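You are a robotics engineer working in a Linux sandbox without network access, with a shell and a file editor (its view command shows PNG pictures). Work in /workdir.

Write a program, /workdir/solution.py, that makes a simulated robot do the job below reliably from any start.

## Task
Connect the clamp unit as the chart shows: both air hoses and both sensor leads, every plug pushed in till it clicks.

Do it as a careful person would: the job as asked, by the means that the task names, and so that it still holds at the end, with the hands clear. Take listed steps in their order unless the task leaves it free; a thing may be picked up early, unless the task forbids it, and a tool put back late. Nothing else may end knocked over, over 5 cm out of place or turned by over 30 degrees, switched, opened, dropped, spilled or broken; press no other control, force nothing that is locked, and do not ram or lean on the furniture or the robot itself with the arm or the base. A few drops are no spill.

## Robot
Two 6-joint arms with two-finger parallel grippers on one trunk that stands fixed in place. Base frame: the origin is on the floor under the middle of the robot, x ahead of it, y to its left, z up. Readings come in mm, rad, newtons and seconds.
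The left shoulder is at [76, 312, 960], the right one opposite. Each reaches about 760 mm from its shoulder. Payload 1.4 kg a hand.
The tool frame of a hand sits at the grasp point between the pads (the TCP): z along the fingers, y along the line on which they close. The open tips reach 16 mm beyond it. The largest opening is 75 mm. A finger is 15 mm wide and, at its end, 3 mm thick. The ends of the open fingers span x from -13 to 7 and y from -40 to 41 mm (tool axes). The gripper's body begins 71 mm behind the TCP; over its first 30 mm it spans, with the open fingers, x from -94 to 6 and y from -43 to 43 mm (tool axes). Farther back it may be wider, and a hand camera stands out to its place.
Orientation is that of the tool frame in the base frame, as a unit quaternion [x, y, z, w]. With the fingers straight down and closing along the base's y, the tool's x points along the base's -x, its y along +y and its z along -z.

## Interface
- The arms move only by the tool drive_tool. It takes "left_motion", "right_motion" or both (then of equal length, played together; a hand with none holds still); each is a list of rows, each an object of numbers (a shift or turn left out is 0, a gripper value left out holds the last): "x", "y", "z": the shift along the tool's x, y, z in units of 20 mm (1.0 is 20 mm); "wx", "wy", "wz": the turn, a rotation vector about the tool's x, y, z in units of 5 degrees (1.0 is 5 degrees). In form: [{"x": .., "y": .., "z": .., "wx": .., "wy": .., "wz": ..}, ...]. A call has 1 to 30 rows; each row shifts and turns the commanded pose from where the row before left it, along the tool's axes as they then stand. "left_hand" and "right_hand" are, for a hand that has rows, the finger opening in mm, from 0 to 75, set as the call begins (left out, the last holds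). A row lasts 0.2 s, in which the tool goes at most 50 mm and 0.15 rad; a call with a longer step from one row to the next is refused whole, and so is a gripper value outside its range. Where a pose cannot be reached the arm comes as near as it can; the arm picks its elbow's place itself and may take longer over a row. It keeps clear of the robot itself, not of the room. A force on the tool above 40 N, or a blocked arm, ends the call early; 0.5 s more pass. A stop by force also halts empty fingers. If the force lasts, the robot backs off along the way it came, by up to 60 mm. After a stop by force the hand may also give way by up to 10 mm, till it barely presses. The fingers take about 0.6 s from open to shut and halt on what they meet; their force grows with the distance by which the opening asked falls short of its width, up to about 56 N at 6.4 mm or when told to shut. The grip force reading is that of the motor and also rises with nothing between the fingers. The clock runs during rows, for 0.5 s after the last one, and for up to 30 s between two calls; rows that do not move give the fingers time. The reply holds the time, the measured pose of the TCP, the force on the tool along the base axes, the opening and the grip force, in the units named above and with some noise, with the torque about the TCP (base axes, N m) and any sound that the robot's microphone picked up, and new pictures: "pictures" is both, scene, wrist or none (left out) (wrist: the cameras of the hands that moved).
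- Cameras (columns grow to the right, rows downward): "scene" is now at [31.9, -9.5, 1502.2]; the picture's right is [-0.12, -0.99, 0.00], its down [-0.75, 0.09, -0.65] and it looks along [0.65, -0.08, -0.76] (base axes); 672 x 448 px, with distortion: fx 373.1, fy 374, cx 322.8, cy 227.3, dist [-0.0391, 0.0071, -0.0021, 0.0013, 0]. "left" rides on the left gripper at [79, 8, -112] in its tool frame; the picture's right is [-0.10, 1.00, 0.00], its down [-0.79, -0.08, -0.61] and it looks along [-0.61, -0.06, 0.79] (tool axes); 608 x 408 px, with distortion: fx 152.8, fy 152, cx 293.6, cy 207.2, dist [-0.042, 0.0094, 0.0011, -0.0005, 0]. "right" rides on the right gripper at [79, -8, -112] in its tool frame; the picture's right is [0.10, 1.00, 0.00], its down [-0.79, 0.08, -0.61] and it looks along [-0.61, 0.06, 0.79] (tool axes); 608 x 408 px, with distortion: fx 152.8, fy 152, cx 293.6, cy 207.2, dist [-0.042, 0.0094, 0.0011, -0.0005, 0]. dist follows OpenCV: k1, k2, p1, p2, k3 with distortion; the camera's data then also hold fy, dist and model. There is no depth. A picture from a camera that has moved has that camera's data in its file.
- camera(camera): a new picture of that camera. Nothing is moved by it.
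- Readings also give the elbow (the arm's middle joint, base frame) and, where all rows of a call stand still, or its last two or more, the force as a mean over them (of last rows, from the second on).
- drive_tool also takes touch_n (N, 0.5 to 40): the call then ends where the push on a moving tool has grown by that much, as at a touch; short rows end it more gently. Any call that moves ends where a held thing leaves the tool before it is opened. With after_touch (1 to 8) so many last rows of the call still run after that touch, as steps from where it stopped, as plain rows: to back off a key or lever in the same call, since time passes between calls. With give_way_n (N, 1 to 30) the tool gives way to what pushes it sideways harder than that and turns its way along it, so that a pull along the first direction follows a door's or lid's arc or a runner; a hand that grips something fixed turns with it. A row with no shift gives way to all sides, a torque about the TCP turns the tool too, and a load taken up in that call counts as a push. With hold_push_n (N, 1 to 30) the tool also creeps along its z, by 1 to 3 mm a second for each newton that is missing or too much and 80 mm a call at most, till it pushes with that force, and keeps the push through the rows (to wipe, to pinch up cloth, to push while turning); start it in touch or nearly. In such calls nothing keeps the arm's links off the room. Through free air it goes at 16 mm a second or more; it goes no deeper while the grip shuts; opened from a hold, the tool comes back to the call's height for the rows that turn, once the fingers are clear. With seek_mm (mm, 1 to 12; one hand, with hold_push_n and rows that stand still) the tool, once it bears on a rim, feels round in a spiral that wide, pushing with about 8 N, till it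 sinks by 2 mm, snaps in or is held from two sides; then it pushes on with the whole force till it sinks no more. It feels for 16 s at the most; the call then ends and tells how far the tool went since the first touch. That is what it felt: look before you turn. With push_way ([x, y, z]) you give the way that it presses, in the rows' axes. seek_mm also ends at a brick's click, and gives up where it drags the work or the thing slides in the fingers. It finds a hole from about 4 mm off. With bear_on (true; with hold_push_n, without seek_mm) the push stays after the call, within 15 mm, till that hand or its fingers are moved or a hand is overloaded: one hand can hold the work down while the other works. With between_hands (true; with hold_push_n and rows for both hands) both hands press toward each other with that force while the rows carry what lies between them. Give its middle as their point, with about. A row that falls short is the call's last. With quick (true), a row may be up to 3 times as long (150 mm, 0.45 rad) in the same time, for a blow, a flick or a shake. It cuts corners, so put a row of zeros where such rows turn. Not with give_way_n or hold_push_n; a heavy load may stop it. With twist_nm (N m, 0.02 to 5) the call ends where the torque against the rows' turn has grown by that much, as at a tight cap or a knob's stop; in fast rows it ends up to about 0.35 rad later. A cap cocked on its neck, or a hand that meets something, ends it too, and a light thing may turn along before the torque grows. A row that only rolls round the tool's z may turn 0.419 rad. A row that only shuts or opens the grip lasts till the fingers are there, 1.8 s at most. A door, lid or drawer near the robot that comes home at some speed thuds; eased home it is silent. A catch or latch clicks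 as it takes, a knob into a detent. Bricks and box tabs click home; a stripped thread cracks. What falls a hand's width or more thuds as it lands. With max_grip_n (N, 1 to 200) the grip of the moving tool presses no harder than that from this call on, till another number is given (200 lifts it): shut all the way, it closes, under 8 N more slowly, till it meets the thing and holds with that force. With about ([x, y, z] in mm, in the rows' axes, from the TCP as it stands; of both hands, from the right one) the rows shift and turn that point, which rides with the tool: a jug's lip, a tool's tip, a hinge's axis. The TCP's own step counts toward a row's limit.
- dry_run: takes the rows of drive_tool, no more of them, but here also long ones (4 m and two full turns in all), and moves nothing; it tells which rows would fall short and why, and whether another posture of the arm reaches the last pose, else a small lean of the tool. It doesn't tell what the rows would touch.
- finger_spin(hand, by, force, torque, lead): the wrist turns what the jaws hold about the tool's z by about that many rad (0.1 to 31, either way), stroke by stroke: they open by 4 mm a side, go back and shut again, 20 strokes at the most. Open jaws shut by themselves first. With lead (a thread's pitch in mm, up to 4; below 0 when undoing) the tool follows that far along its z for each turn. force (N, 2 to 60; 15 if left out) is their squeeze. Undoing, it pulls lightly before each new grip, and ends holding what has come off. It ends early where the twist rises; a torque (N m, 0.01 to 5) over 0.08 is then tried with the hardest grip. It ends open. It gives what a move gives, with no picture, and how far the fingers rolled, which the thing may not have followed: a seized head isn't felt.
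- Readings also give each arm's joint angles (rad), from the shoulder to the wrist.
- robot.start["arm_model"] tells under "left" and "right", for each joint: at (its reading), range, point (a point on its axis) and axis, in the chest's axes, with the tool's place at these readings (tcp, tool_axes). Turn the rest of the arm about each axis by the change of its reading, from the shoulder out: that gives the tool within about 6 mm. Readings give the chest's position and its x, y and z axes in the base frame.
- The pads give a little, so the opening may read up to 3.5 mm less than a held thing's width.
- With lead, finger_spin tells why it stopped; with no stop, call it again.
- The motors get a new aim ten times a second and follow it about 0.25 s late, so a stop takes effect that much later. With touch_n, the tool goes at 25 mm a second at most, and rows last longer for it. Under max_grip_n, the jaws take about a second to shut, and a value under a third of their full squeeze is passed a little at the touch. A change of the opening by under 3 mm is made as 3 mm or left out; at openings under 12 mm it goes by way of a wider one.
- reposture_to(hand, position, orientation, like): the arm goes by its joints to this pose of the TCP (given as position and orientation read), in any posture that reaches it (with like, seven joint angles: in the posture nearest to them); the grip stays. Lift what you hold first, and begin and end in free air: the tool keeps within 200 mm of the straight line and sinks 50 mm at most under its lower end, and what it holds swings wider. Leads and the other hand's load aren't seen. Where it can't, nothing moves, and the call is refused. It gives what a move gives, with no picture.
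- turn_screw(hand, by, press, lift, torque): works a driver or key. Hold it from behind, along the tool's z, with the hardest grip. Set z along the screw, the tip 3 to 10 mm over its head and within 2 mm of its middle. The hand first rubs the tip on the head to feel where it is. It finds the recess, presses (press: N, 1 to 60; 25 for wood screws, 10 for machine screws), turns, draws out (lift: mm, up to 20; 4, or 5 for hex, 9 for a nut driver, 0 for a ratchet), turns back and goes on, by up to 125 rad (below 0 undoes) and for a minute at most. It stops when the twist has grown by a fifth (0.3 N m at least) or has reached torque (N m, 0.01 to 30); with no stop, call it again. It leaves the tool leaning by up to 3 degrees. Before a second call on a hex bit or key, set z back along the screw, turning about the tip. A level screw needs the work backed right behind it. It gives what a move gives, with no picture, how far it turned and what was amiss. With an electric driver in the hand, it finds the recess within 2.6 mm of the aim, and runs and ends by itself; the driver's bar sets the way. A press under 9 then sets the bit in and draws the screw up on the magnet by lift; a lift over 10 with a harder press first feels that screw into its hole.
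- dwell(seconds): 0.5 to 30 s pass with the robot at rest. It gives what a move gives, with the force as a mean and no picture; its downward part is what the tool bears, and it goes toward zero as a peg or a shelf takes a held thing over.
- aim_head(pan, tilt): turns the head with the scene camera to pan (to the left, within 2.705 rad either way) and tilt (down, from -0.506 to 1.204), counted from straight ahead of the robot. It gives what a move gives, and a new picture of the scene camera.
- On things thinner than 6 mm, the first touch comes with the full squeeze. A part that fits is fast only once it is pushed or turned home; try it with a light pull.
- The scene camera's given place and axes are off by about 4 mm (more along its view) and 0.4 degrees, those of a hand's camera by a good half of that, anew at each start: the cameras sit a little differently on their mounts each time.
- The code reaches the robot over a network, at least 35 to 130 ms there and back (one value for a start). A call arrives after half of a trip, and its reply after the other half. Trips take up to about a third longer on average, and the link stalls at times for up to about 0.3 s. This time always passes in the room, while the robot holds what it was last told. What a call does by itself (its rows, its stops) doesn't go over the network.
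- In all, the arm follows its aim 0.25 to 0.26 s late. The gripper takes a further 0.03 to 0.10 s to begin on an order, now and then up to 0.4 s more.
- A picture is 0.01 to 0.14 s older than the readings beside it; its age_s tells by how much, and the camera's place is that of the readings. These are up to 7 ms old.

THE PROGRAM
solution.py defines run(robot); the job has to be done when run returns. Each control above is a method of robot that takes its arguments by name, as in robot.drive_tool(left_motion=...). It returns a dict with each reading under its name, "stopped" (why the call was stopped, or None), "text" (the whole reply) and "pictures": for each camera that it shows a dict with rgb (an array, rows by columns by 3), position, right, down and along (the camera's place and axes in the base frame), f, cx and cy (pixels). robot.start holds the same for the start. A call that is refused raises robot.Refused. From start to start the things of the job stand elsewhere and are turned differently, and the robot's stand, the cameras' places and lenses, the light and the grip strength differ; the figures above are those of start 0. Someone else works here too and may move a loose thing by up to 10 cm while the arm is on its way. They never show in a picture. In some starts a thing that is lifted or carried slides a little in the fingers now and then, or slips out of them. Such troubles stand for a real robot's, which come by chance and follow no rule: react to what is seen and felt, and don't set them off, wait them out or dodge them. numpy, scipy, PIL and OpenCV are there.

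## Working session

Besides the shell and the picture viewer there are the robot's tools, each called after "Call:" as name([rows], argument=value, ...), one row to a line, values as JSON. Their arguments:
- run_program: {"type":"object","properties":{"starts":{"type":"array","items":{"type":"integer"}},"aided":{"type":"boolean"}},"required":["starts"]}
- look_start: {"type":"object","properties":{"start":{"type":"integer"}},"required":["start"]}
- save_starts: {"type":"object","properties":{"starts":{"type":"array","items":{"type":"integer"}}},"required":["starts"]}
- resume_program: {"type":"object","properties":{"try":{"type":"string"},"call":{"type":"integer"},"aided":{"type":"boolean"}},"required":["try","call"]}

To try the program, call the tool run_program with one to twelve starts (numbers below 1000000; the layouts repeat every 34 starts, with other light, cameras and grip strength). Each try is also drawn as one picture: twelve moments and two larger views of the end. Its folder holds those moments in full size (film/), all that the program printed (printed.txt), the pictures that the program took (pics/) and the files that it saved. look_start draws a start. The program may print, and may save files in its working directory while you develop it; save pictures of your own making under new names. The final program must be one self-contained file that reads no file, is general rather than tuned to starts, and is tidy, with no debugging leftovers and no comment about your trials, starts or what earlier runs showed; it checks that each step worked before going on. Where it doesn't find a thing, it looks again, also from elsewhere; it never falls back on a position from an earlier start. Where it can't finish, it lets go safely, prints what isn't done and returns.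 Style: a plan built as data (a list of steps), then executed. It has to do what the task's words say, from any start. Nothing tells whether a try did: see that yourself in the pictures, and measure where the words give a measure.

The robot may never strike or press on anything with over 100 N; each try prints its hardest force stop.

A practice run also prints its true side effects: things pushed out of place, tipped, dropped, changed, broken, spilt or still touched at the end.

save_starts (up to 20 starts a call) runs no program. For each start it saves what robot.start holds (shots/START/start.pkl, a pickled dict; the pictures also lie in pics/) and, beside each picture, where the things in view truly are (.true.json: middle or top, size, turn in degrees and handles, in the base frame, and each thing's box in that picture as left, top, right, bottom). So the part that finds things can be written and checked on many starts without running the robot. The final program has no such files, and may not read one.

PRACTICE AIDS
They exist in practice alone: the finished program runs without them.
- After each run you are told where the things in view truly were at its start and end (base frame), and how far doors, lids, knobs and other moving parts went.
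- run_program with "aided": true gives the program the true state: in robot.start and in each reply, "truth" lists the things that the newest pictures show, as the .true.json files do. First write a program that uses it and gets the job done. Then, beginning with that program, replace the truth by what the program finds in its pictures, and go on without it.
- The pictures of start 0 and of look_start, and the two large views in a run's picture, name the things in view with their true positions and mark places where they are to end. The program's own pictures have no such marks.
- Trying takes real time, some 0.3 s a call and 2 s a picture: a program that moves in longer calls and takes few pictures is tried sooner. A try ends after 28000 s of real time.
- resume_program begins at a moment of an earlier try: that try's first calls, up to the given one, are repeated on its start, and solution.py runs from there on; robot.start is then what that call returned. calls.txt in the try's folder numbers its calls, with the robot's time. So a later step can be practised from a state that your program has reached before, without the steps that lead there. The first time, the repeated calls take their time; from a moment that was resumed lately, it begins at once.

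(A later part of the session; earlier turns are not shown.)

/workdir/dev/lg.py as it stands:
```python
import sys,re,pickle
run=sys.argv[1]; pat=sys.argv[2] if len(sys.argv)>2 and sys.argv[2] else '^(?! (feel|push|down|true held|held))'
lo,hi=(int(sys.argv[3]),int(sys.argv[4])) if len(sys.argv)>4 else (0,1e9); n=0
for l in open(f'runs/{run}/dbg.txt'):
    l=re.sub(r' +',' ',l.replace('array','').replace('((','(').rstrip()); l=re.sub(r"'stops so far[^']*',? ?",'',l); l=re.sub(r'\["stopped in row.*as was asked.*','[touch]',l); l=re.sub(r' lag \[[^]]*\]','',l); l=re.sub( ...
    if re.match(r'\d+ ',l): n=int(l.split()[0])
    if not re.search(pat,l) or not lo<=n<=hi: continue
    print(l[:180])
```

Call:
run_program(starts=[176,177,152,180,181,182,183,184,185,186,187,188], aided=true)

```text
start 176: the program ran to its end; ended at 828 s after 455 calls; force stops 0; side effects: cu black a on the floor; picture: runs/028_start176/film.png
truly, at the start (base frame, mm): blue air hose middle [624.0, 335.0, 744.0]; blue hose plug middle [521.0, 350.0, 747.0], turned -77.0 degrees; blue hose plug middle [538.0, 276.0, 747.0], turned -77.0 degrees; black air hose middle [464.0, 138.0, 744.0]; black hose plug middle [456.0, 327.0, 747.0], turned 3.0 degrees; black hose plug middle [473.0, -52.0, 747.0], turned 3.0 degrees; yellow sensor lead middle [406.0, -369.0, 744.0]; yellow sensor plug middle [407.0, -180.0, 747.0], turned 0.0 degrees; yellow sensor plug middle [406.0, -559.0, 747.0], turned 0.0 degrees; green sensor lead middle [629.0, -519.0, 744.0]; green sensor plug middle [527.0, -502.0, 747.0], turned -78.0 degrees; green sensor plug middle [542.0, -576.0, 747.0], turned -78.0 degrees
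truly, at the end (base frame, mm): blue air hose middle [404.0, 51.0, 782.0]; blue hose plug middle [499.0, 5.0, 790.0], turned 90.0 degrees; blue hose plug middle [499.0, 95.0, 790.0], turned 89.0 degrees; black air hose middle [259.0, -83.0, 59.0]; black hose plug middle [424.0, -146.0, 7.0], turned 70.0 degrees; yellow sensor lead middle [413.0, -249.0, 778.0]; yellow sensor plug middle [499.0, -140.0, 790.0], turned -89.0 degrees; yellow sensor plug middle [499.0, -360.0, 790.0], turned -90.0 degrees; green sensor lead middle [411.0, -320.0, 780.0]; green sensor plug middle [499.0, -405.0, 790.0], turned 90.0 degrees; green sensor plug middle [499.0, -235.0, 790.0], turned 90.0 degrees
In the step connect: the left arm: stopped in row 7 (left hand): the arm was blocked; the commanded pose is now the measured one
In the step connect: the plug did not click into socket OPEN
In the step connect: no loose plug of the black hose is in view
In the step connect: no loose plug of the black hose is in view
Not done: black hose to OPEN, black hose to 2

start 177: the program ran to its end; ended at 583 s after 311 calls; force stops 0; side effects: none; picture: runs/028_start177/film.png
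truly, at the start (base frame, mm): blue air hose middle [565.0, 444.0, 744.0]; blue hose plug middle [464.0, 468.0, 747.0], turned -82.0 degrees; blue hose plug middle [475.0, 392.0, 747.0], turned -82.0 degrees; black air hose middle [332.0, 275.0, 744.0]; black hose plug middle [335.0, 465.0, 747.0], turned -1.0 degrees; black hose plug middle [330.0, 86.0, 747.0], turned -1.0 degrees; yellow sensor lead middle [352.0, -205.0, 744.0]; yellow sensor plug middle [381.0, -18.0, 747.0], turned -9.0 degrees; yellow sensor plug middle [322.0, -393.0, 747.0], turned -9.0 degrees; green sensor lead middle [551.0, -463.0, 744.0]; green sensor plug middle [498.0, -373.0, 747.0], turned -128.0 degrees; green sensor plug middle [451.0, -433.0, 747.0], turned -128.0 degrees
truly, at the end (base frame, mm): blue air hose middle [354.0, 201.0, 781.0]; blue hose plug middle [450.0, 155.0, 790.0], turned 90.0 degrees; blue hose plug middle [450.0, 245.0, 790.0], turned 90.0 degrees; black air hose middle [360.0, 187.0, 782.0]; black hose plug middle [449.0, 294.0, 790.0], turned -88.0 degrees; black hose plug middle [449.0, 80.0, 790.0], turned 90.0 degrees; yellow sensor lead middle [363.0, -99.0, 776.0]; yellow sensor plug middle [449.0, 10.0, 790.0], turned -89.0 degrees; yellow sensor plug middle [449.0, -210.0, 790.0], turned -89.0 degrees; green sensor lead middle [361.0, -170.0, 779.0]; green sensor plug middle [449.0, -255.0, 790.0], turned 90.0 degrees; green sensor plug middle [449.0, -85.0, 790.0], turned 90.0 degrees
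All eight plugs clicked and are in their sockets.

start 152: the program ran to its end; ended at 574 s after 309 calls; force stops 0; side effects: none; picture: runs/028_start152/film.png
truly, at the start (base frame, mm): blue air hose middle [532.0, 237.0, 744.0]; blue hose plug middle [455.0, 299.0, 747.0], turned -113.0 degrees; blue hose plug middle [425.0, 230.0, 747.0], turned -113.0 degrees; black air hose middle [354.0, 47.0, 744.0]; black hose plug middle [314.0, 232.0, 747.0], turned 12.0 degrees; black hose plug middle [394.0, -138.0, 747.0], turned 12.0 degrees; yellow sensor lead middle [323.0, -283.0, 744.0]; yellow sensor plug middle [332.0, -94.0, 747.0], turned -3.0 degrees; yellow sensor plug middle [314.0, -472.0, 747.0], turned -3.0 degrees; green sensor lead middle [483.0, -576.0, 744.0]; green sensor plug middle [409.0, -504.0, 747.0], turned -113.0 degrees; green sensor plug middle [379.0, -574.0, 747.0], turned -113.0 degrees
truly, at the end (base frame, mm): blue air hose middle [355.0, 42.0, 780.0]; blue hose plug middle [449.0, 5.0, 790.0], turned 89.0 degrees; blue hose plug middle [449.0, 95.0, 790.0], turned 90.0 degrees; black air hose middle [360.0, 37.0, 781.0]; black hose plug middle [449.0, 144.0, 790.0], turned -88.0 degrees; black hose plug middle [449.0, -70.0, 790.0], turned 91.0 degrees; yellow sensor lead middle [363.0, -250.0, 777.0]; yellow sensor plug middle [449.0, -140.0, 790.0], turned -89.0 degrees; yellow sensor plug middle [449.0, -360.0, 790.0], turned 89.0 degrees; green sensor lead middle [361.0, -320.0, 779.0]; green sensor plug middle [449.0, -405.0, 790.0], turned 90.0 degrees; green sensor plug middle [449.0, -235.0, 790.0], turned 90.0 degrees
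All eight plugs clicked and are in their sockets.

start 180: the program ran to its end; ended at 583 s after 312 calls; force stops 0; side effects: none; picture: runs/028_start180/film.png
truly, at the start (base frame, mm): blue air hose middle [693.0, 456.0, 744.0]; blue hose plug middle [591.0, 472.0, 747.0], turned -77.0 degrees; blue hose plug middle [608.0, 397.0, 747.0], turned -77.0 degrees; black air hose middle [433.0, 156.0, 744.0]; black hose plug middle [405.0, 344.0, 747.0], turned 9.0 degrees; black hose plug middle [462.0, -31.0, 747.0], turned 9.0 degrees; yellow sensor lead middle [394.0, -204.0, 744.0]; yellow sensor plug middle [382.0, -15.0, 747.0], turned 4.0 degrees; yellow sensor plug middle [406.0, -393.0, 747.0], turned 4.0 degrees; green sensor lead middle [588.0, -392.0, 744.0]; green sensor plug middle [490.0, -360.0, 747.0], turned -87.0 degrees; green sensor plug middle [494.0, -436.0, 747.0], turned -87.0 degrees
truly, at the end (base frame, mm): blue air hose middle [404.0, 201.0, 781.0]; blue hose plug middle [499.0, 155.0, 790.0], turned 90.0 degrees; blue hose plug middle [499.0, 245.0, 790.0], turned 90.0 degrees; black air hose middle [410.0, 187.0, 782.0]; black hose plug middle [499.0, 295.0, 790.0], turned -89.0 degrees; black hose plug middle [499.0, 80.0, 790.0], turned 90.0 degrees; yellow sensor lead middle [413.0, -99.0, 778.0]; yellow sensor plug middle [499.0, 10.0, 790.0], turned -90.0 degrees; yellow sensor plug middle [499.0, -210.0, 790.0], turned -88.0 degrees; green sensor lead middle [412.0, -170.0, 779.0]; green sensor plug middle [499.0, -255.0, 790.0], turned 90.0 degrees; green sensor plug middle [499.0, -85.0, 790.0], turned 90.0 degrees
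All eight plugs clicked and are in their sockets.

start 181: the program ran to its end; ended at 1252 s after 718 calls; force stops 1, the hardest at 40 N; side effects: none; picture: runs/028_start181/film.png
truly, at the start (base frame, mm): blue air hose middle [610.0, 503.0, 744.0]; blue hose plug middle [512.0, 536.0, 747.0], turned -87.0 degrees; blue hose plug middle [516.0, 460.0, 747.0], turned -87.0 degrees; black air hose middle [399.0, 291.0, 744.0]; black hose plug middle [381.0, 480.0, 747.0], turned 5.0 degrees; black hose plug middle [416.0, 103.0, 747.0], turned 5.0 degrees; yellow sensor lead middle [326.0, -68.0, 744.0]; yellow sensor plug middle [333.0, 121.0, 747.0], turned -2.0 degrees; yellow sensor plug middle [319.0, -257.0, 747.0], turned -2.0 degrees; green sensor lead middle [663.0, -331.0, 744.0]; green sensor plug middle [559.0, -325.0, 747.0], turned -72.0 degrees; green sensor plug middle [583.0, -397.0, 747.0], turned -72.0 degrees
truly, at the end (base frame, mm): blue air hose middle [317.0, 258.0, 758.0]; blue hose plug middle [414.0, 217.0, 747.0], turned 85.0 degrees; blue hose plug middle [412.0, 297.0, 751.0], turned 91.0 degrees; black air hose middle [362.0, 239.0, 774.0]; black hose plug middle [449.0, 345.0, 789.0], turned -89.0 degrees; black hose plug middle [449.0, 130.0, 790.0], turned 90.0 degrees; yellow sensor lead middle [363.0, -51.0, 778.0]; yellow sensor plug middle [449.0, 59.0, 790.0], turned -89.0 degrees; yellow sensor plug middle [449.0, -160.0, 790.0], turned 90.0 degrees; green sensor lead middle [361.0, -120.0, 779.0]; green sensor plug middle [449.0, -205.0, 790.0], turned 90.0 degrees; green sensor plug middle [449.0, -35.0, 790.0], turned 90.0 degrees
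In the step connect: the left arm: stopped in row 6 (left hand): the arm was blocked; the commanded pose is now the measured one
In the step connect: the plug of the blue hose is not where it was
In the step connect: the plug of the blue hose is not where it was
In the step connect: the left arm: stopped in row 5 (left hand): the arm was blocked; the commanded pose is now the measured one
In the step connect: the left arm: stopped in row 5 (left hand): the arm was blocked; the commanded pose is now the measured one
While letting go: the left arm: stopped in row 7 (left hand): the force on the tool passed its limit at 40 N (the readings are from after the stop); the commanded pose is now the measured one
In the step connect: the left arm: stopped in row 4 (left hand): the arm was blocked; the commanded pose is now the measured one
In the step connect: the left arm: stopped in row 5 (left hand): the arm was blocked; the commanded pose is now the measured one
In the step connect: the left arm: stopped in row 4 (left hand): the arm was blocked; the commanded pose is now the measured one
In the step connect: the left arm: stopped in row 4 (left hand): the arm was blocked; the commanded pose is now the measured one
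In the step connect: the left arm: stopped in row 5 (left hand): the arm was blocked; the commanded pose is now the measured one
In the step connect: the left arm: stopped in row 3 (left hand): the arm was blocked; the commanded pose is now the measured one
In the step connect: the left arm: stopped in row 4 (left hand): the arm was blocked; the commanded pose is now the measured one
In the step connect: the left arm: stopped in row 5 (left hand): the arm was blocked; the commanded pose is now the measured one
In the step connect: the left arm: stopped in row 4 (left hand): the arm was blocked; the commanded pose is now the measured one
Not done: blue hose to 4, blue hose to SHUT

start 182: the program ran to its end; ended at 596 s after 318 calls; force stops 0; side effects: none; picture: runs/028_start182/film.png
truly, at the start (base frame, mm): blue air hose middle [680.0, 328.0, 744.0]; blue hose plug middle [582.0, 363.0, 747.0], turned -88.0 degrees; blue hose plug middle [585.0, 287.0, 747.0], turned -88.0 degrees; black air hose middle [402.0, 175.0, 744.0]; black hose plug middle [367.0, 362.0, 747.0], turned 10.0 degrees; black hose plug middle [436.0, -11.0, 747.0], turned 10.0 degrees; yellow sensor lead middle [433.0, -363.0, 744.0]; yellow sensor plug middle [451.0, -175.0, 747.0], turned -5.0 degrees; yellow sensor plug middle [414.0, -552.0, 747.0], turned -5.0 degrees; green sensor lead middle [696.0, -454.0, 744.0]; green sensor plug middle [595.0, -480.0, 747.0], turned -55.0 degrees; green sensor plug middle [639.0, -542.0, 747.0], turned -55.0 degrees
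truly, at the end (base frame, mm): blue air hose middle [404.0, 101.0, 781.0]; blue hose plug middle [499.0, 55.0, 790.0], turned 89.0 degrees; blue hose plug middle [500.0, 145.0, 790.0], turned 90.0 degrees; black air hose middle [410.0, 87.0, 782.0]; black hose plug middle [499.0, 194.0, 790.0], turned -88.0 degrees; black hose plug middle [499.0, -20.0, 790.0], turned 90.0 degrees; yellow sensor lead middle [413.0, -199.0, 776.0]; yellow sensor plug middle [499.0, -90.0, 790.0], turned -89.0 degrees; yellow sensor plug middle [499.0, -310.0, 790.0], turned -91.0 degrees; green sensor lead middle [411.0, -270.0, 779.0]; green sensor plug middle [499.0, -355.0, 790.0], turned 90.0 degrees; green sensor plug middle [499.0, -185.0, 790.0], turned 90.0 degrees
All eight plugs clicked and are in their sockets.

start 183: the program ran to its end; ended at 641 s after 346 calls; force stops 0; side effects: none; picture: runs/028_start183/film.png
truly, at the start (base frame, mm): blue air hose middle [604.0, 363.0, 744.0]; blue hose plug middle [549.0, 450.0, 747.0], turned -126.0 degrees; blue hose plug middle [504.0, 389.0, 747.0], turned -126.0 degrees; black air hose middle [457.0, 268.0, 744.0]; black hose plug middle [446.0, 457.0, 747.0], turned 3.0 degrees; black hose plug middle [468.0, 79.0, 747.0], turned 3.0 degrees; yellow sensor lead middle [421.0, -318.0, 744.0]; yellow sensor plug middle [429.0, -128.0, 747.0], turned -2.0 degrees; yellow sensor plug middle [414.0, -507.0, 747.0], turned -2.0 degrees; green sensor lead middle [638.0, -475.0, 744.0]; green sensor plug middle [548.0, -422.0, 747.0], turned -99.0 degrees; green sensor plug middle [536.0, -497.0, 747.0], turned -99.0 degrees
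truly, at the end (base frame, mm): blue air hose middle [404.0, 152.0, 781.0]; blue hose plug middle [499.0, 105.0, 790.0], turned 89.0 degrees; blue hose plug middle [500.0, 195.0, 790.0], turned 89.0 degrees; black air hose middle [410.0, 137.0, 782.0]; black hose plug middle [499.0, 244.0, 790.0], turned -88.0 degrees; black hose plug middle [499.0, 30.0, 790.0], turned 89.0 degrees; yellow sensor lead middle [413.0, -149.0, 776.0]; yellow sensor plug middle [499.0, -40.0, 790.0], turned -89.0 degrees; yellow sensor plug middle [499.0, -260.0, 790.0], turned -91.0 degrees; green sensor lead middle [411.0, -220.0, 779.0]; green sensor plug middle [499.0, -305.0, 790.0], turned 90.0 degrees; green sensor plug middle [499.0, -135.0, 790.0], turned 90.0 degrees
In the step connect: the left arm: stopped in row 7 (left hand): the arm was blocked; the commanded pose is now the measured one
All eight plugs clicked and are in their sockets.

start 184: the program ran to its end; ended at 584 s after 312 calls; force stops 0; side effects: none; picture: runs/028_start184/film.png
truly, at the start (base frame, mm): blue air hose middle [610.0, 406.0, 744.0]; blue hose plug middle [546.0, 482.0, 747.0], turned -115.0 degrees; blue hose plug middle [504.0, 421.0, 747.0], turned -118.0 degrees; black air hose middle [423.0, 180.0, 744.0]; black hose plug middle [404.0, 369.0, 747.0], turned 6.0 degrees; black hose plug middle [442.0, -8.0, 747.0], turned 6.0 degrees; yellow sensor lead middle [377.0, -125.0, 744.0]; yellow sensor plug middle [378.0, 64.0, 747.0], turned 0.0 degrees; yellow sensor plug middle [376.0, -315.0, 747.0], turned 0.0 degrees; green sensor lead middle [580.0, -343.0, 744.0]; green sensor plug middle [473.0, -332.0, 747.0], turned -68.0 degrees; green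 sensor plug middle [501.0, -403.0, 747.0], turned -69.0 degrees
truly, at the end (base frame, mm): blue air hose middle [404.0, 201.0, 780.0]; blue hose plug middle [500.0, 155.0, 790.0], turned 90.0 degrees; blue hose plug middle [500.0, 245.0, 790.0], turned 90.0 degrees; black air hose middle [410.0, 187.0, 781.0]; black hose plug middle [499.0, 294.0, 790.0], turned -88.0 degrees; black hose plug middle [499.0, 80.0, 790.0], turned 89.0 degrees; yellow sensor lead middle [413.0, -100.0, 777.0]; yellow sensor plug middle [499.0, 10.0, 790.0], turned -89.0 degrees; yellow sensor plug middle [499.0, -210.0, 790.0], turned 90.0 degrees; green sensor lead middle [412.0, -165.0, 779.0]; green sensor plug middle [499.0, -255.0, 790.0], turned 90.0 degrees; green sensor plug middle [499.0, -85.0, 790.0], turned 90.0 degrees
All eight plugs clicked and are in their sockets.

start 185: the program ran to its end; ended at 585 s after 318 calls; force stops 0; side effects: none; picture: runs/028_start185/film.png
truly, at the start (base frame, mm): blue air hose middle [551.0, 417.0, 744.0]; blue hose plug middle [491.0, 501.0, 747.0], turned -123.0 degrees; blue hose plug middle [449.0, 437.0, 747.0], turned -123.0 degrees; black air hose middle [325.0, 171.0, 744.0]; black hose plug middle [339.0, 360.0, 747.0], turned -4.0 degrees; black hose plug middle [312.0, -18.0, 747.0], turned -4.0 degrees; yellow sensor lead middle [333.0, -120.0, 744.0]; yellow sensor plug middle [339.0, 69.0, 747.0], turned -2.0 degrees; yellow sensor plug middle [328.0, -309.0, 747.0], turned -2.0 degrees; green sensor lead middle [593.0, -366.0, 744.0]; green sensor plug middle [489.0, -357.0, 747.0], turned -74.0 degrees; green sensor plug middle [510.0, -430.0, 747.0], turned -74.0 degrees
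truly, at the end (base frame, mm): blue air hose middle [354.0, 202.0, 780.0]; blue hose plug middle [449.0, 155.0, 790.0], turned 89.0 degrees; blue hose plug middle [449.0, 245.0, 790.0], turned 90.0 degrees; black air hose middle [360.0, 188.0, 781.0]; black hose plug middle [449.0, 295.0, 790.0], turned -89.0 degrees; black hose plug middle [449.0, 81.0, 790.0], turned 89.0 degrees; yellow sensor lead middle [363.0, -100.0, 778.0]; yellow sensor plug middle [449.0, 10.0, 790.0], turned -89.0 degrees; yellow sensor plug middle [449.0, -210.0, 790.0], turned 90.0 degrees; green sensor lead middle [362.0, -170.0, 779.0]; green sensor plug middle [449.0, -255.0, 790.0], turned 90.0 degrees; green sensor plug middle [449.0, -85.0, 790.0], turned 90.0 degrees
All eight plugs clicked and are in their sockets.

start 186: the program ran to its end; ended at 571 s after 303 calls; force stops 0; side effects: none; picture: runs/028_start186/film.png
truly, at the start (base frame, mm): blue air hose middle [532.0, 237.0, 744.0]; blue hose plug middle [455.0, 299.0, 747.0], turned -113.0 degrees; blue hose plug middle [425.0, 230.0, 747.0], turned -113.0 degrees; black air hose middle [354.0, 47.0, 744.0]; black hose plug middle [314.0, 232.0, 747.0], turned 12.0 degrees; black hose plug middle [394.0, -138.0, 747.0], turned 12.0 degrees; yellow sensor lead middle [323.0, -283.0, 744.0]; yellow sensor plug middle [332.0, -94.0, 747.0], turned -3.0 degrees; yellow sensor plug middle [314.0, -472.0, 747.0], turned -3.0 degrees; green sensor lead middle [483.0, -576.0, 744.0]; green sensor plug middle [409.0, -504.0, 747.0], turned -113.0 degrees; green sensor plug middle [379.0, -574.0, 747.0], turned -113.0 degrees
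truly, at the end (base frame, mm): blue air hose middle [355.0, 42.0, 779.0]; blue hose plug middle [449.0, 5.0, 790.0], turned 89.0 degrees; blue hose plug middle [449.0, 95.0, 790.0], turned 90.0 degrees; black air hose middle [361.0, 37.0, 780.0]; black hose plug middle [449.0, 145.0, 790.0], turned -89.0 degrees; black hose plug middle [449.0, -70.0, 790.0], turned 90.0 degrees; yellow sensor lead middle [363.0, -250.0, 777.0]; yellow sensor plug middle [449.0, -140.0, 790.0], turned -90.0 degrees; yellow sensor plug middle [449.0, -360.0, 790.0], turned 89.0 degrees; green sensor lead middle [361.0, -320.0, 779.0]; green sensor plug middle [449.0, -405.0, 790.0], turned 90.0 degrees; green sensor plug middle [449.0, -235.0, 790.0], turned 91.0 degrees
All eight plugs clicked and are in their sockets.

start 187: the program ran to its end; ended at 579 s after 314 calls; force stops 0; side effects: none; picture: runs/028_start187/film.png
truly, at the start (base frame, mm): blue air hose middle [587.0, 422.0, 744.0]; blue hose plug middle [492.0, 463.0, 747.0], turned -92.0 degrees; blue hose plug middle [489.0, 387.0, 747.0], turned -92.0 degrees; black air hose middle [397.0, 268.0, 744.0]; black hose plug middle [424.0, 455.0, 747.0], turned -8.0 degrees; black hose plug middle [369.0, 80.0, 747.0], turned -8.0 degrees; yellow sensor lead middle [393.0, -225.0, 744.0]; yellow sensor plug middle [389.0, -35.0, 747.0], turned 1.0 degrees; yellow sensor plug middle [398.0, -414.0, 747.0], turned 1.0 degrees; green sensor lead middle [643.0, -368.0, 744.0]; green sensor plug middle [541.0, -350.0, 747.0], turned -79.0 degrees; green sensor plug middle [556.0, -424.0, 747.0], turned -79.0 degrees
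truly, at the end (base frame, mm): blue air hose middle [404.0, 202.0, 781.0]; blue hose plug middle [500.0, 155.0, 790.0], turned 89.0 degrees; blue hose plug middle [500.0, 245.0, 790.0], turned 90.0 degrees; black air hose middle [410.0, 187.0, 782.0]; black hose plug middle [499.0, 294.0, 790.0], turned -88.0 degrees; black hose plug middle [499.0, 80.0, 790.0], turned 89.0 degrees; yellow sensor lead middle [413.0, -99.0, 776.0]; yellow sensor plug middle [499.0, 9.0, 790.0], turned -89.0 degrees; yellow sensor plug middle [499.0, -210.0, 790.0], turned -91.0 degrees; green sensor lead middle [412.0, -170.0, 779.0]; green sensor plug middle [499.0, -255.0, 790.0], turned 90.0 degrees; green sensor plug middle [499.0, -85.0, 790.0], turned 90.0 degrees
All eight plugs clicked and are in their sockets.

start 188: the program ran to its end; ended at 825 s after 465 calls; force stops 0; side effects: none; picture: runs/028_start188/film.png
truly, at the start (base frame, mm): blue air hose middle [552.0, 404.0, 744.0]; blue hose plug middle [472.0, 465.0, 747.0], turned -104.0 degrees; blue hose plug middle [445.0, 394.0, 747.0], turned -105.0 degrees; black air hose middle [405.0, 324.0, 744.0]; black hose plug middle [386.0, 512.0, 747.0], turned 6.0 degrees; black hose plug middle [424.0, 135.0, 747.0], turned 6.0 degrees; yellow sensor lead middle [333.0, -188.0, 744.0]; yellow sensor plug middle [327.0, 1.0, 747.0], turned 2.0 degrees; yellow sensor plug middle [340.0, -377.0, 747.0], turned 2.0 degrees; green sensor lead middle [588.0, -406.0, 744.0]; green sensor plug middle [490.0, -373.0, 747.0], turned -87.0 degrees; green sensor plug middle [494.0, -449.0, 747.0], turned -87.0 degrees; connection chart middle [731.0, -116.0, 903.0], turned -89.0 degrees
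truly, at the end (base frame, mm): blue air hose middle [354.0, 202.0, 780.0]; blue hose plug middle [450.0, 155.0, 790.0], turned 90.0 degrees; blue hose plug middle [450.0, 245.0, 790.0], turned 90.0 degrees; black air hose middle [360.0, 187.0, 781.0]; black hose plug middle [449.0, 294.0, 790.0], turned -88.0 degrees; black hose plug middle [449.0, 80.0, 790.0], turned 91.0 degrees; yellow sensor lead middle [363.0, -99.0, 777.0]; yellow sensor plug middle [449.0, 10.0, 790.0], turned -89.0 degrees; yellow sensor plug middle [449.0, -210.0, 790.0], turned -89.0 degrees; green sensor lead middle [362.0, -170.0, 778.0]; green sensor plug middle [449.0, -255.0, 790.0], turned 90.0 degrees; green sensor plug middle [449.0, -85.0, 790.0], turned 90.0 degrees
In the step connect: the plug did not click into socket OPEN
All eight plugs clicked and are in their sockets.
```

```bash
cd /workdir && python3 dev/lg.py 028_start176 '^plan|TROUBLE|touch|between|shut|held|eased|push|front' 10 60 | cut -c1-150 | head -34; for s in 181 183; do echo "=== $s"; n=$(grep -m1 TROUBLE runs/028_start$s/dbg.txt | cut -d' ' -f2); python3 dev/lg.py 028_start$s '^plan|TROUBLE|touch|shut|held|eased|push|front' $((n-34)) $((n+1)) | cut -c1-150; done
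```

```text
17 touch 0.49 sunk -0.9 at [-42.64 91.7 17.2] F [-1.5, 0.9, 3.3] w 34.9 0.0 [touch]
 between [-41.4 89.7 7.3 -0.1 -87.4] miss [-0.6 7. 0.1 0.1 -0.6 -1.2]
22 touch 0.46 sunk -1.0 at [-45.04 100.64 17.3] F [0.4, 0.5, 3.2] w 34.9 0.1 [touch]
 between [-42.1 88.7 7.2 -0. -86.1] miss [0.9 -3. -0. -0.3 -1.2 0.8]
23 shut at [-42.54 100.64 17.4] F [-2.3, 0.8, 0.8] w 12.8 51.3
 held [-3.5 0. 13.43] [-0.82 -0. 0.57]
27 front 0.78 tip [-12.8 0.76 4.19] at [-54.66 60.38 62.5] F [0.7, -0.2, 0.4] w 12.8 51.4
 true held [5. 1. -2.] 88.0 90
28 front 0.78 tip [-10.84 1.32 1.69] at [-52.46 61.11 60.07] F [-3.1, 2.2, 0.8] w 12.8 51.1
 true held [4. 1. -1.] 89.0 91
 push 6 [-4.2 1.2 -0.91] [-3.83 -1.67 0.85] [-0.3 0.1 -0.1]
 push 8 [-3.48 1.31 -0.66] [-8.47 1.9 -1.7] [-0.1 0.5 -0.3]
 push 10 [-2.72 2.42 -0.62] [-12.02 1.69 -1.25] [-0.1 0.2 -0.2]
 push 12 [-2.84 2.82 -0.98] [-12.76 2.01 -2.79] [-0.1 -0.2 -0.2]
 eased [-4.72 0.15 -2.32] [0.58 -1.7 1.79] False
51 front 0.79 tip [-11.5 -0.53 4.39] at [-53.18 59.35 62.98] F [-0.1, -0.1, 0.7] w 12.5 51.0
 true held [4. 2. -0.] 107.0 97
 push 6 [-4.99 1.97 -1.79] [-4.69 -0.7 -0.27] [-0.4 -0.3 -0.1]
 push 8 [-3.62 2.39 -1.4] [-4.74 -3.16 0.26] [0. 0.2 -0.2]
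 push 10 [-1.98 2.46 -0.33] [-9.21 -2.16 0.21] [0.5 0.4 -0.3]
 push 12 [-1.02 1.69 0.98] [-15.01 5.62 -4.74] [0.6 0.6 -0.4]
 push 15 [-0.86 3.27 -0.31] [-14.34 1.61 -1.86] [0. 0. -0.2]
 push 18 [0.24 4.83 -0.3] [-15.26 -4.27 3.09] [-0.1 -0.1 -0.1]
 push 21 [1.13 4.36 1.2] [-18.02 -2.17 1.14] [0. 0.2 -0.2]
 push 23 [1.88 4.3 2.57] [-21.95 -0.52 -0.71] [0.2 0.4 -0.]
 push 25 [1.81 4.26 2.89] [-29.03 6.81 -4.38] [0.2 0. -0.1]
 push 27 [1.8 5.26 1.51] [-24.5 -0.14 1.52] [0. -0.1 0.]
 push 29 [3.66 6.66 2.1] [-24.4 -5.46 1.97] [0.2 0.2 -0.1]
TROUBLE 76 the left arm: stopped in row 7 (left hand): the arm was blocked; the commanded pose is now the measured one
plan black hose OPEN left F [-33.1 48.3 7.2 -0.4 -52.6] 42.0 0.0 [32.39 7.03 2.62 32.62]
=== 181
165 touch 0.95 sunk -2.6 at [41.62 436.96 19.24] F [-2.7, -1.3, 0.5] w 34.7 0.1 [touch]
169 touch 0.84 sunk -0.8 at [34.89 442.84 17.53] F [2.9, 1.5, 3.8] w 34.7 0.0 [touch]
173 touch 0.94 sunk -0.9 at [38.16 440.22 17.58] F [-0.2, 0.7, 3.2] w 34.7 0.1 [touch]
174 shut at [40.34 440.93 18.57] F [-3.1, -1.0, 1.2] w 12.7 52.3
 held [-2.34 0. 12.26] [-0.87 0. 0.5]
179 front 0.68 tip [-10.14 -2. 2.07] at [-49.56 224.35 60.98] F [-1.7, 0.2, 0.4] w 12.7 52.2
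 true held [-3. -1. -2.] 89.0 91
 push 6 [0.39 0.4 1.93] [-2.92 -0.37 2.13] [0.1 -0.2 -0.2]
 push 8 [2.63 -0.18 3.33] [-3.92 -0.15 -3.64] [0.1 0.7 -0.2]
 push 10 [3.56 -0.55 4.03] [-10.68 0.14 -5.] [0.2 0.5 0.]
 push 12 [3.86 -0.14 3.65] [-7.57 -0.24 -2.98] [0.1 0.4 -0.1]
 push 15 [6.47 -0.57 4.81] [-10.33 0.14 -7.77] [0. 0.8 0.1]
 push 18 [7.93 -1.73 5.11] [-14.04 0.24 -6.88] [0. 0.8 0.2]
 push 21 [8.6 -0.93 5.15] [-18.4 0.32 -4.34] [0. 0.4 0.2]
 push 23 [9.27 0.01 5.37] [-19.79 -0.16 -4.45] [-0.1 0.2 -0.]
TROUBLE 193 the left arm: stopped in row 6 (left hand): the arm was blocked; the commanded pose is now the measured one
plan blue hose 4 left F [-54.4 232.1 7.2 1. 1.1] 35.0 9.0 [3.28 28.28 25. 25.]
=== 183
48 touch 0.65 sunk -0.0 at [-91.73 325.78 16.55] F [0.4, -2.3, 4.8] w 34.7 0.0 [touch]
49 shut at [-91.93 326.08 16.65] F [-0.4, -0.7, -0.2] w 13.4 55.9
 held [-1.2 0. 11.17] [-0.88 0. 0.47]
53 front 0.76 tip [-11.9 0.45 1.43] at [-49.53 275.31 60.3] F [-1.1, 0.3, 0.1] w 13.4 56.3
 true held [-1. -7. 1.] -91.0 89
 push 6 [4.53 1.05 1.58] [-3.63 0.37 -2.12] [-0.3 0.3 -0.2]
 push 8 [5.05 1.82 1.93] [-7.2 0.25 -3.74] [-0. 0.5 -0.4]
 push 10 [8.62 2.2 1.38] [-6.63 -0.18 -2.84] [0.1 0.9 -0.1]
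 push 12 [9.87 2.33 2.43] [-12.57 0.3 -3.19] [0.4 1.1 -0.]
 push 15 [9.59 1.8 2.38] [-14.33 0.73 -1.94] [0.1 0.3 -0.1]
 push 18 [10.73 2.35 2.13] [-16.37 0.08 2.83] [-0.2 -0.1 -0.1]
 push 21 [12.27 2.41 3.76] [-17.01 -0.5 -2.41] [-0.1 0.4 -0.]
TROUBLE 70 the left arm: stopped in row 7 (left hand): the arm was blocked; the commanded pose is now the measured one
plan black hose 2 left F [-106.4 329.6 7.2 -0.5 66.5] 28.0 0.0 [0.]
```

```bash
cd /workdir; ls; wc -l src/*; cat src/p4_arm.py
```

```text
build.sh
dev
mk.sh
pics
runs
shots
solution.py
src
start0
tmp
  129 src/p1_geometry.py
  233 src/p2_unit.py
  213 src/p3_plugs.py
  287 src/p4_arm.py
  248 src/p5_plan.py
  397 src/p6_job.py
 1507 total


# ---------------------------------------------------------------- the arms

FINGERS_DOWN = np.diag([-1.0, 1.0, -1.0])
JOINTS = [0, 1, 3, 4, 5, 6]  # of the seven readings, those that move
FINGER_TIP = np.array([0.0, 0.0, 16.0])
ROW_MM, ROW_RAD = 20.0, 5 * DEG
ELBOW_BEND = 0.45  # the least
STIFFNESS = np.array([180, 270, 275, 13.3, 13.9, 12]) * 1000  # of the joints, N mm per rad
# A finger's outline as the hand's camera sees it, from the far edge of its pad round the tip.
FINGER = np.array([(-38.3, 0.5, -30), (-14.5, 0.3, 5), (0, 0, 16.2), (6.7, 1.9, 16.1), (6.3, 7.4, -13.1), (6.7, 22.4, -50)])
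FINGER_ROOT = np.array([(-55, 0, -55), (6.5, 0, -13), (6.5, 0, -60), (6.5, 30, -60), (6.5, 30, -75)])
PALM = np.array([(x, y, z) for x in (0, -90) for y in (-42, 42) for z in (-62, -200)], float)
MIRROR = np.array([1, -1, 1])


class Trouble(Exception):
    """A step did not work."""


class DeadEnd(Trouble):
    """A step did not work, and would not work if it were tried again at once."""


def attitude(heading, lean):
    """The hand with its camera behind it as seen along the heading, the fingers leant forward."""
    return turn(heading * EZ) @ turn(-lean * EY) @ FINGERS_DOWN


def hand_heading(m):
    return heading_of(np.cross(m[:3, 1], EZ))


def row_between(start, end):
    shift = start[:3, :3].T @ (end[:3, 3] - start[:3, 3]) / ROW_MM
    twist = turn_vector(start[:3, :3].T @ end[:3, :3]) / ROW_RAD
    return dict(zip(("x", "y", "z", "wx", "wy", "wz"), map(float, np.r_[shift, twist])))


def camera_mount(view, mount, opening):
    """The camera's place on the hand, corrected by where its picture shows the fingers."""
    view.rgb /= np.percentile(view.rgb[150:260, 220:380].reshape(-1, 3), 75, axis=0)
    shares = np.linspace(0.15, 0.85, 6)[:, None]
    points = np.vstack([a + shares * (b - a) for a, b in zip(FINGER, FINGER[1:])]) + opening / 2 * EY
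    tangents = np.repeat(unit_vector(np.diff(FINGER, axis=0)), len(shares), axis=0)
    points, tangents = np.vstack([points, points * MIRROR]), np.vstack([tangents, -tangents * MIRROR])
    sides = np.tile([[0.15] * 3, [0.9] * 3], (len(points), 1, 1))
    shift = np.zeros(3)
    for span in (8, 6, 4, 3, 2, 2):
        pixels = view.project(points - shift, mount)
        normals = unit_vector(view.project(points - shift + tangents, mount) - pixels)[:, ::-1] * [1, -1]
        found, score = edge_peaks(*edge_scores(view, pixels, normals, sides, span))
        rates = np.stack([((view.project(points - shift - e, mount) - pixels) * normals).sum(1) for e in np.eye(3)], 1)
        weight = (score > 0.3) * score / (1 + (2.5 * found / span) ** 2) / 0.3 ** 2
        shift += np.linalg.solve(rates.T @ (rates * weight[:, None]) + np.eye(3) / 4, rates.T @ (weight * found) - shift / 4)
    return nudged(mount, np.r_[shift, 0, 0, 0])


class ReadingError:
    """How far the hand truly is from where it is read: a smooth function of the joint angles,
    learnt from the pictures of the unit by a Kalman filter over random waves."""

    WAVES = 120
    SIZE = np.array([6, 6, 6, 2.2 * DEG, 2.2 * DEG, 2.2 * DEG])
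    ROUGHNESS = spread(1.0, 0.3)

    def __init__(self):
        rng = np.random.default_rng(0)
        self.rates = rng.normal(size=(self.WAVES // 2, 6)) / [1.2, 2.0, 2.5, 2.0, 1.5, 2.5]
        self.weights = np.zeros(6 * self.WAVES)
        self.doubt = np.eye(6 * self.WAVES)

    def basis(self, joints):
        phase = self.rates @ joints
        return np.kron(np.diag(self.SIZE), np.r_[np.cos(phase), np.sin(phase)] / np.sqrt(self.WAVES / 2))

    def at(self, joints):
        return self.basis(joints) @ self.weights

    def doubt_at(self, joints):
        basis = self.basis(joints)
        return basis @ self.doubt @ basis.T + self.ROUGHNESS

    def learn(self, joints, error, doubt):
        before = self.doubt_at(joints)
        gain = self.doubt @ self.basis(joints).T @ np.linalg.inv(before)
        self.weights += gain @ (error - self.at(joints))
        self.doubt -= gain @ (before - doubt) @ gain.T


class Arm:
    """One arm. Its poses are in the frame that set_frame names, at first the base frame."""

    def __init__(self, robot, name):
        self.robot, self.name = robot, name
        self.side = 1 if name == "left" else -1
        self.reply = robot.start
        model = robot.start["arm_model"][name]
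        self.axes = unit_vector(np.array(model["axis"])[JOINTS])
        self.pivots, self.zero, self.limits = (np.array(model[k])[JOINTS] for k in ("point", "at", "range"))
        u, _, v = np.linalg.svd(np.array(model["tool_axes"]).T)
        self.tool = pose(model["tcp"], u @ v)
        self.frame = np.eye(4)
        view = View(robot.start["pictures"][name])
        self.mount = camera_mount(view, inverse(self.read) @ view.given, self.reading("width"))
        self.chest = pose(robot.start["chest position"], np.array(robot.start["chest axes"]).T)
        self.command = self.read
        self.error = ReadingError()
        self.clicked = False
        self.missed = []  # where a grip has failed, and which

    def set_frame(self, frame):
        change = inverse(frame) @ inverse(self.frame)
        self.frame, self.chest, self.command = inverse(frame), change @ self.chest, change @ self.command

    def reading(self, what):
        return self.reply[f"{self.name}_{what}"]

    @property
    def joints(self):
        return np.array(self.reading("joint angles"))[JOINTS]

    @property
    def read(self):
        return self.frame @ pose(self.reading("position"), Rotation.from_quat(self.reading("orientation")).as_matrix())

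    @property
    def where(self):
        """The best guess at the hand's true pose."""
        return nudged(self.read, self.error.at(self.joints))

    @property
    def force(self):
        return self.frame[:3, :3] @ (self.reply.get(f"{self.name}_mean force") or self.reading("contact_force"))

    @property
    def shoulder(self):
        return carry(self.chest, self.pivots[0])

    def forward(self, joints):
        """The hand's pose at these joint angles, and its rates of change with them."""
        m, axes, pivots = self.chest, [], []
        for axis, pivot, rotation in zip(self.axes, self.pivots, turn(self.axes * (joints - self.zero)[:, None])):
            axes.append(m[:3, :3] @ axis)
            pivots.append(carry(m, pivot))
            m = m @ pose(pivot - rotation @ pivot, rotation)
        m = m @ self.tool
        return m, np.vstack([np.cross(axes, m[:3, 3] - pivots).T, np.transpose(axes)])

    def solve(self, target):
        """The joint angles that reach the pose, and how far in rad they stay from their limits."""
        bearing = heading_of(target[:3, 3] - self.shoulder)
        joints = np.array([-self.side * bearing, 0.4, 1.9, 0.5, np.pi / 2,
                           self.side * wrap(hand_heading(target) - bearing)])
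        for _ in range(25):
            m, rates = self.forward(joints)
            miss = gap(m, target)
            if norm(miss[:3]) < 0.05 and norm(miss[3:]) < 0.001:
                return joints, float(min((joints - self.limits[:, 0]).min(), (self.limits[:, 1] - joints).min(),
                                         (joints[2] - ELBOW_BEND) / 2))
            step = np.linalg.lstsq(rates, miss, rcond=None)[0]
            joints = joints + step / max(1.0, np.abs(step).max() / 0.4)
        return joints, -1.0

    def within_reach(self, poses):
        """The poses of a path, each moved as far as it takes to keep the joints off their ends."""
        low, high = self.limits[:, 0] + 0.04, self.limits[:, 1] - 0.04
        low[2] = ELBOW_BEND
        weights = np.array([1, 1, 1, 150, 150, 150])
        joints, reached = self.joints, []
        for target in poses:
            for _ in range(10):
                m, rates = self.forward(joints)
                rates, miss = rates * weights[:, None], gap(m, target) * weights
                wanted = joints + np.linalg.lstsq(rates, miss, rcond=0.001)[0]
                step, free = np.clip(wanted, low, high) - joints, (wanted > low) & (wanted < high)
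                step[free] += np.linalg.lstsq(rates[:, free], miss - rates @ step, rcond=0.001)[0]
                joints = np.clip(joints + step / max(1.0, np.abs(step).max() / 0.2), low, high)
                if np.abs(step).max() < 0.001:
                    break
            m = self.forward(joints)[0]
            reached.append(target if norm(gap(m, target) * weights) < 0.3 else m)
        return reached

    def reading_for(self, target):
        """What the readings will show when the hand is truly at the target."""
        joints, room = self.solve(target)
        return nudged(target, -self.error.at(joints if room > -1 else self.joints))

    def path(self, start, end, stride):
        """Poses from start to end, turning the way round that the wrist allows."""
        headings = []
        for m in (start, end):
            bearing = heading_of(m[:3, 3] - self.shoulder)
            headings.append(bearing + wrap(hand_heading(m) - bearing))
        swing = (headings[1] - headings[0]) * EZ
        rest = turn_vector(start[:3, :3].T @ turn(-swing) @ end[:3, :3])
        shift = end[:3, 3] - start[:3, 3]
        count = int(max(norm(shift) / stride, (norm(swing) + norm(rest)) / min(0.1 + stride / 1000, stride / 200))) + 1
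        return [pose(start[:3, 3] + t * shift, turn(t * swing) @ start[:3, :3] @ turn(t * rest))
                for t in np.arange(1, count + 1) / count]

    def drive(self, rows, opening=None, **options):
        options[f"{self.name}_motion"] = rows
        if opening is not None:
            options[f"{self.name}_hand"] = float(opening)
        try:
            self.reply = self.robot.drive_tool(**options)
        except self.robot.Refused as refusal:
            raise Trouble(f"the {self.name} arm: {refusal}") from refusal
        self.clicked = self.clicked or "snap" in self.reply["text"] or "click" in self.reply["text"]

    def follow(self, aims, stride=35, settle=1, opening=None, picture=False, **options):
        """Commands the hand through poses given as readings. Tells whether it ended at a touch."""
        poses = [self.command]
        for aim in aims:
            poses += self.path(poses[-1], aim, stride)
        if stride > 10:
            wanted, poses = self.within_reach(poses[1:]), poses[:1]
            for aim in wanted:
                poses += self.path(poses[-1], aim, 49)
        poses += poses[-1:] * settle
        while len(poses) > 1:
            part = poses[:31]
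            if picture and len(poses) <= 31:
                options["pictures"] = "wrist"
            self.drive([row_between(a, b) for a, b in zip(part, part[1:])], opening, **options)
            stopped = self.reply["stopped"]
            if stopped and "as much as was asked" in stopped:
                way = unit_vector(part[-1][:3, 3] - part[0][:3, 3])
                self.command = nudged(part[-1], np.r_[way * (way @ gap(part[-1], self.read)[:3]), 0, 0, 0])
                return True
            short = re.search(r"out of reach.*?row (\d+).*?short by ([\d.]+) mm", self.reply["text"])
            if stopped or (short and float(short[2]) > 2):
                self.command = self.read
                raise Trouble(f"the {self.name} arm: {stopped or 'out of reach'}")
            poses = poses[max(1, int(short[1])) if short else len(part) - 1:]
            self.command = poses[0]
        return False

    def move(self, *targets, **options):
        return self.follow([self.reading_for(target) for target in targets], **options)

    def shift(self, step, **options):
        return self.follow([nudged(self.command, np.r_[step, np.zeros(6 - len(step))])], **options)

    def grip(self, opening, picture=False):
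        self.follow([], settle=4, opening=opening, picture=picture)

    def press(self, force, tip, rotation):
        """One step toward pushing along x with this force at the tip, and with none sideways,
        while the hand's readings keep the rotation."""
        rates, lever = self.forward(self.joints)[1], self.read[:3, :3] @ tip
        more = np.clip((force * EX + self.force) * [0.8, 0.7, 0.7], [-15, -3, -3], [4.5, 3, 3])
        twist = 0.7 * turn_vector(rotation @ self.read[:3, :3].T)
        step = (np.linalg.lstsq(rates, np.r_[-np.cross(twist, lever), twist], rcond=None)[0]
                + rates.T @ np.r_[more, np.cross(lever, more)] / STIFFNESS)
        aimed = self.solve(self.command)[0]  # under load the joints' aims lie far from their readings
        self.shift(gap(self.forward(aimed)[0], self.forward(aimed + step)[0]), stride=6, settle=3)

    def look(self):
        """A new picture from the hand's camera, its pose corrected by the unit where that shows."""
        picture = self.reply.get("pictures", {}).get(self.name)
        if picture is None:
            picture = self.robot.camera(camera=self.name)["pictures"][self.name]
        view = View(picture)
        half = self.reading("width") / 2 * EY
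        for part in (FINGER[:5] + half, np.vstack([FINGER[[0, 4, 5]], FINGER_ROOT]) + half):
            view.hide(part, self.mount, 1)
            view.hide(part * MIRROR, self.mount, 1)
        view.hide(PALM, self.mount, 3)
        view.pose = self.where @ self.mount
        lever = np.eye(6)
        lever[:3, 3:] = np.cross(view.pose[:3, 3] - self.where[:3, 3], np.eye(3))
        view.doubt = lever @ self.error.doubt_at(self.joints) @ lever.T
        balance(view, view.pose)
        reach = np.clip(3.5 * view.focal[0] * np.sqrt(view.doubt[3:, 3:].diagonal().max()), 4.5, 20)
        camera, doubt, share = fit_camera(view, view.pose, view.doubt, reach)
        view.anchored = share > 0.5
        view.share = share  # DEV
        if view.anchored:
            view.pose, view.doubt = camera, doubt
            back = np.linalg.inv(lever)
            self.error.learn(self.joints, gap(self.read, camera @ inverse(self.mount)), back @ doubt @ back.T)
        view.hand = view.pose @ inverse(self.mount)
        return view
```

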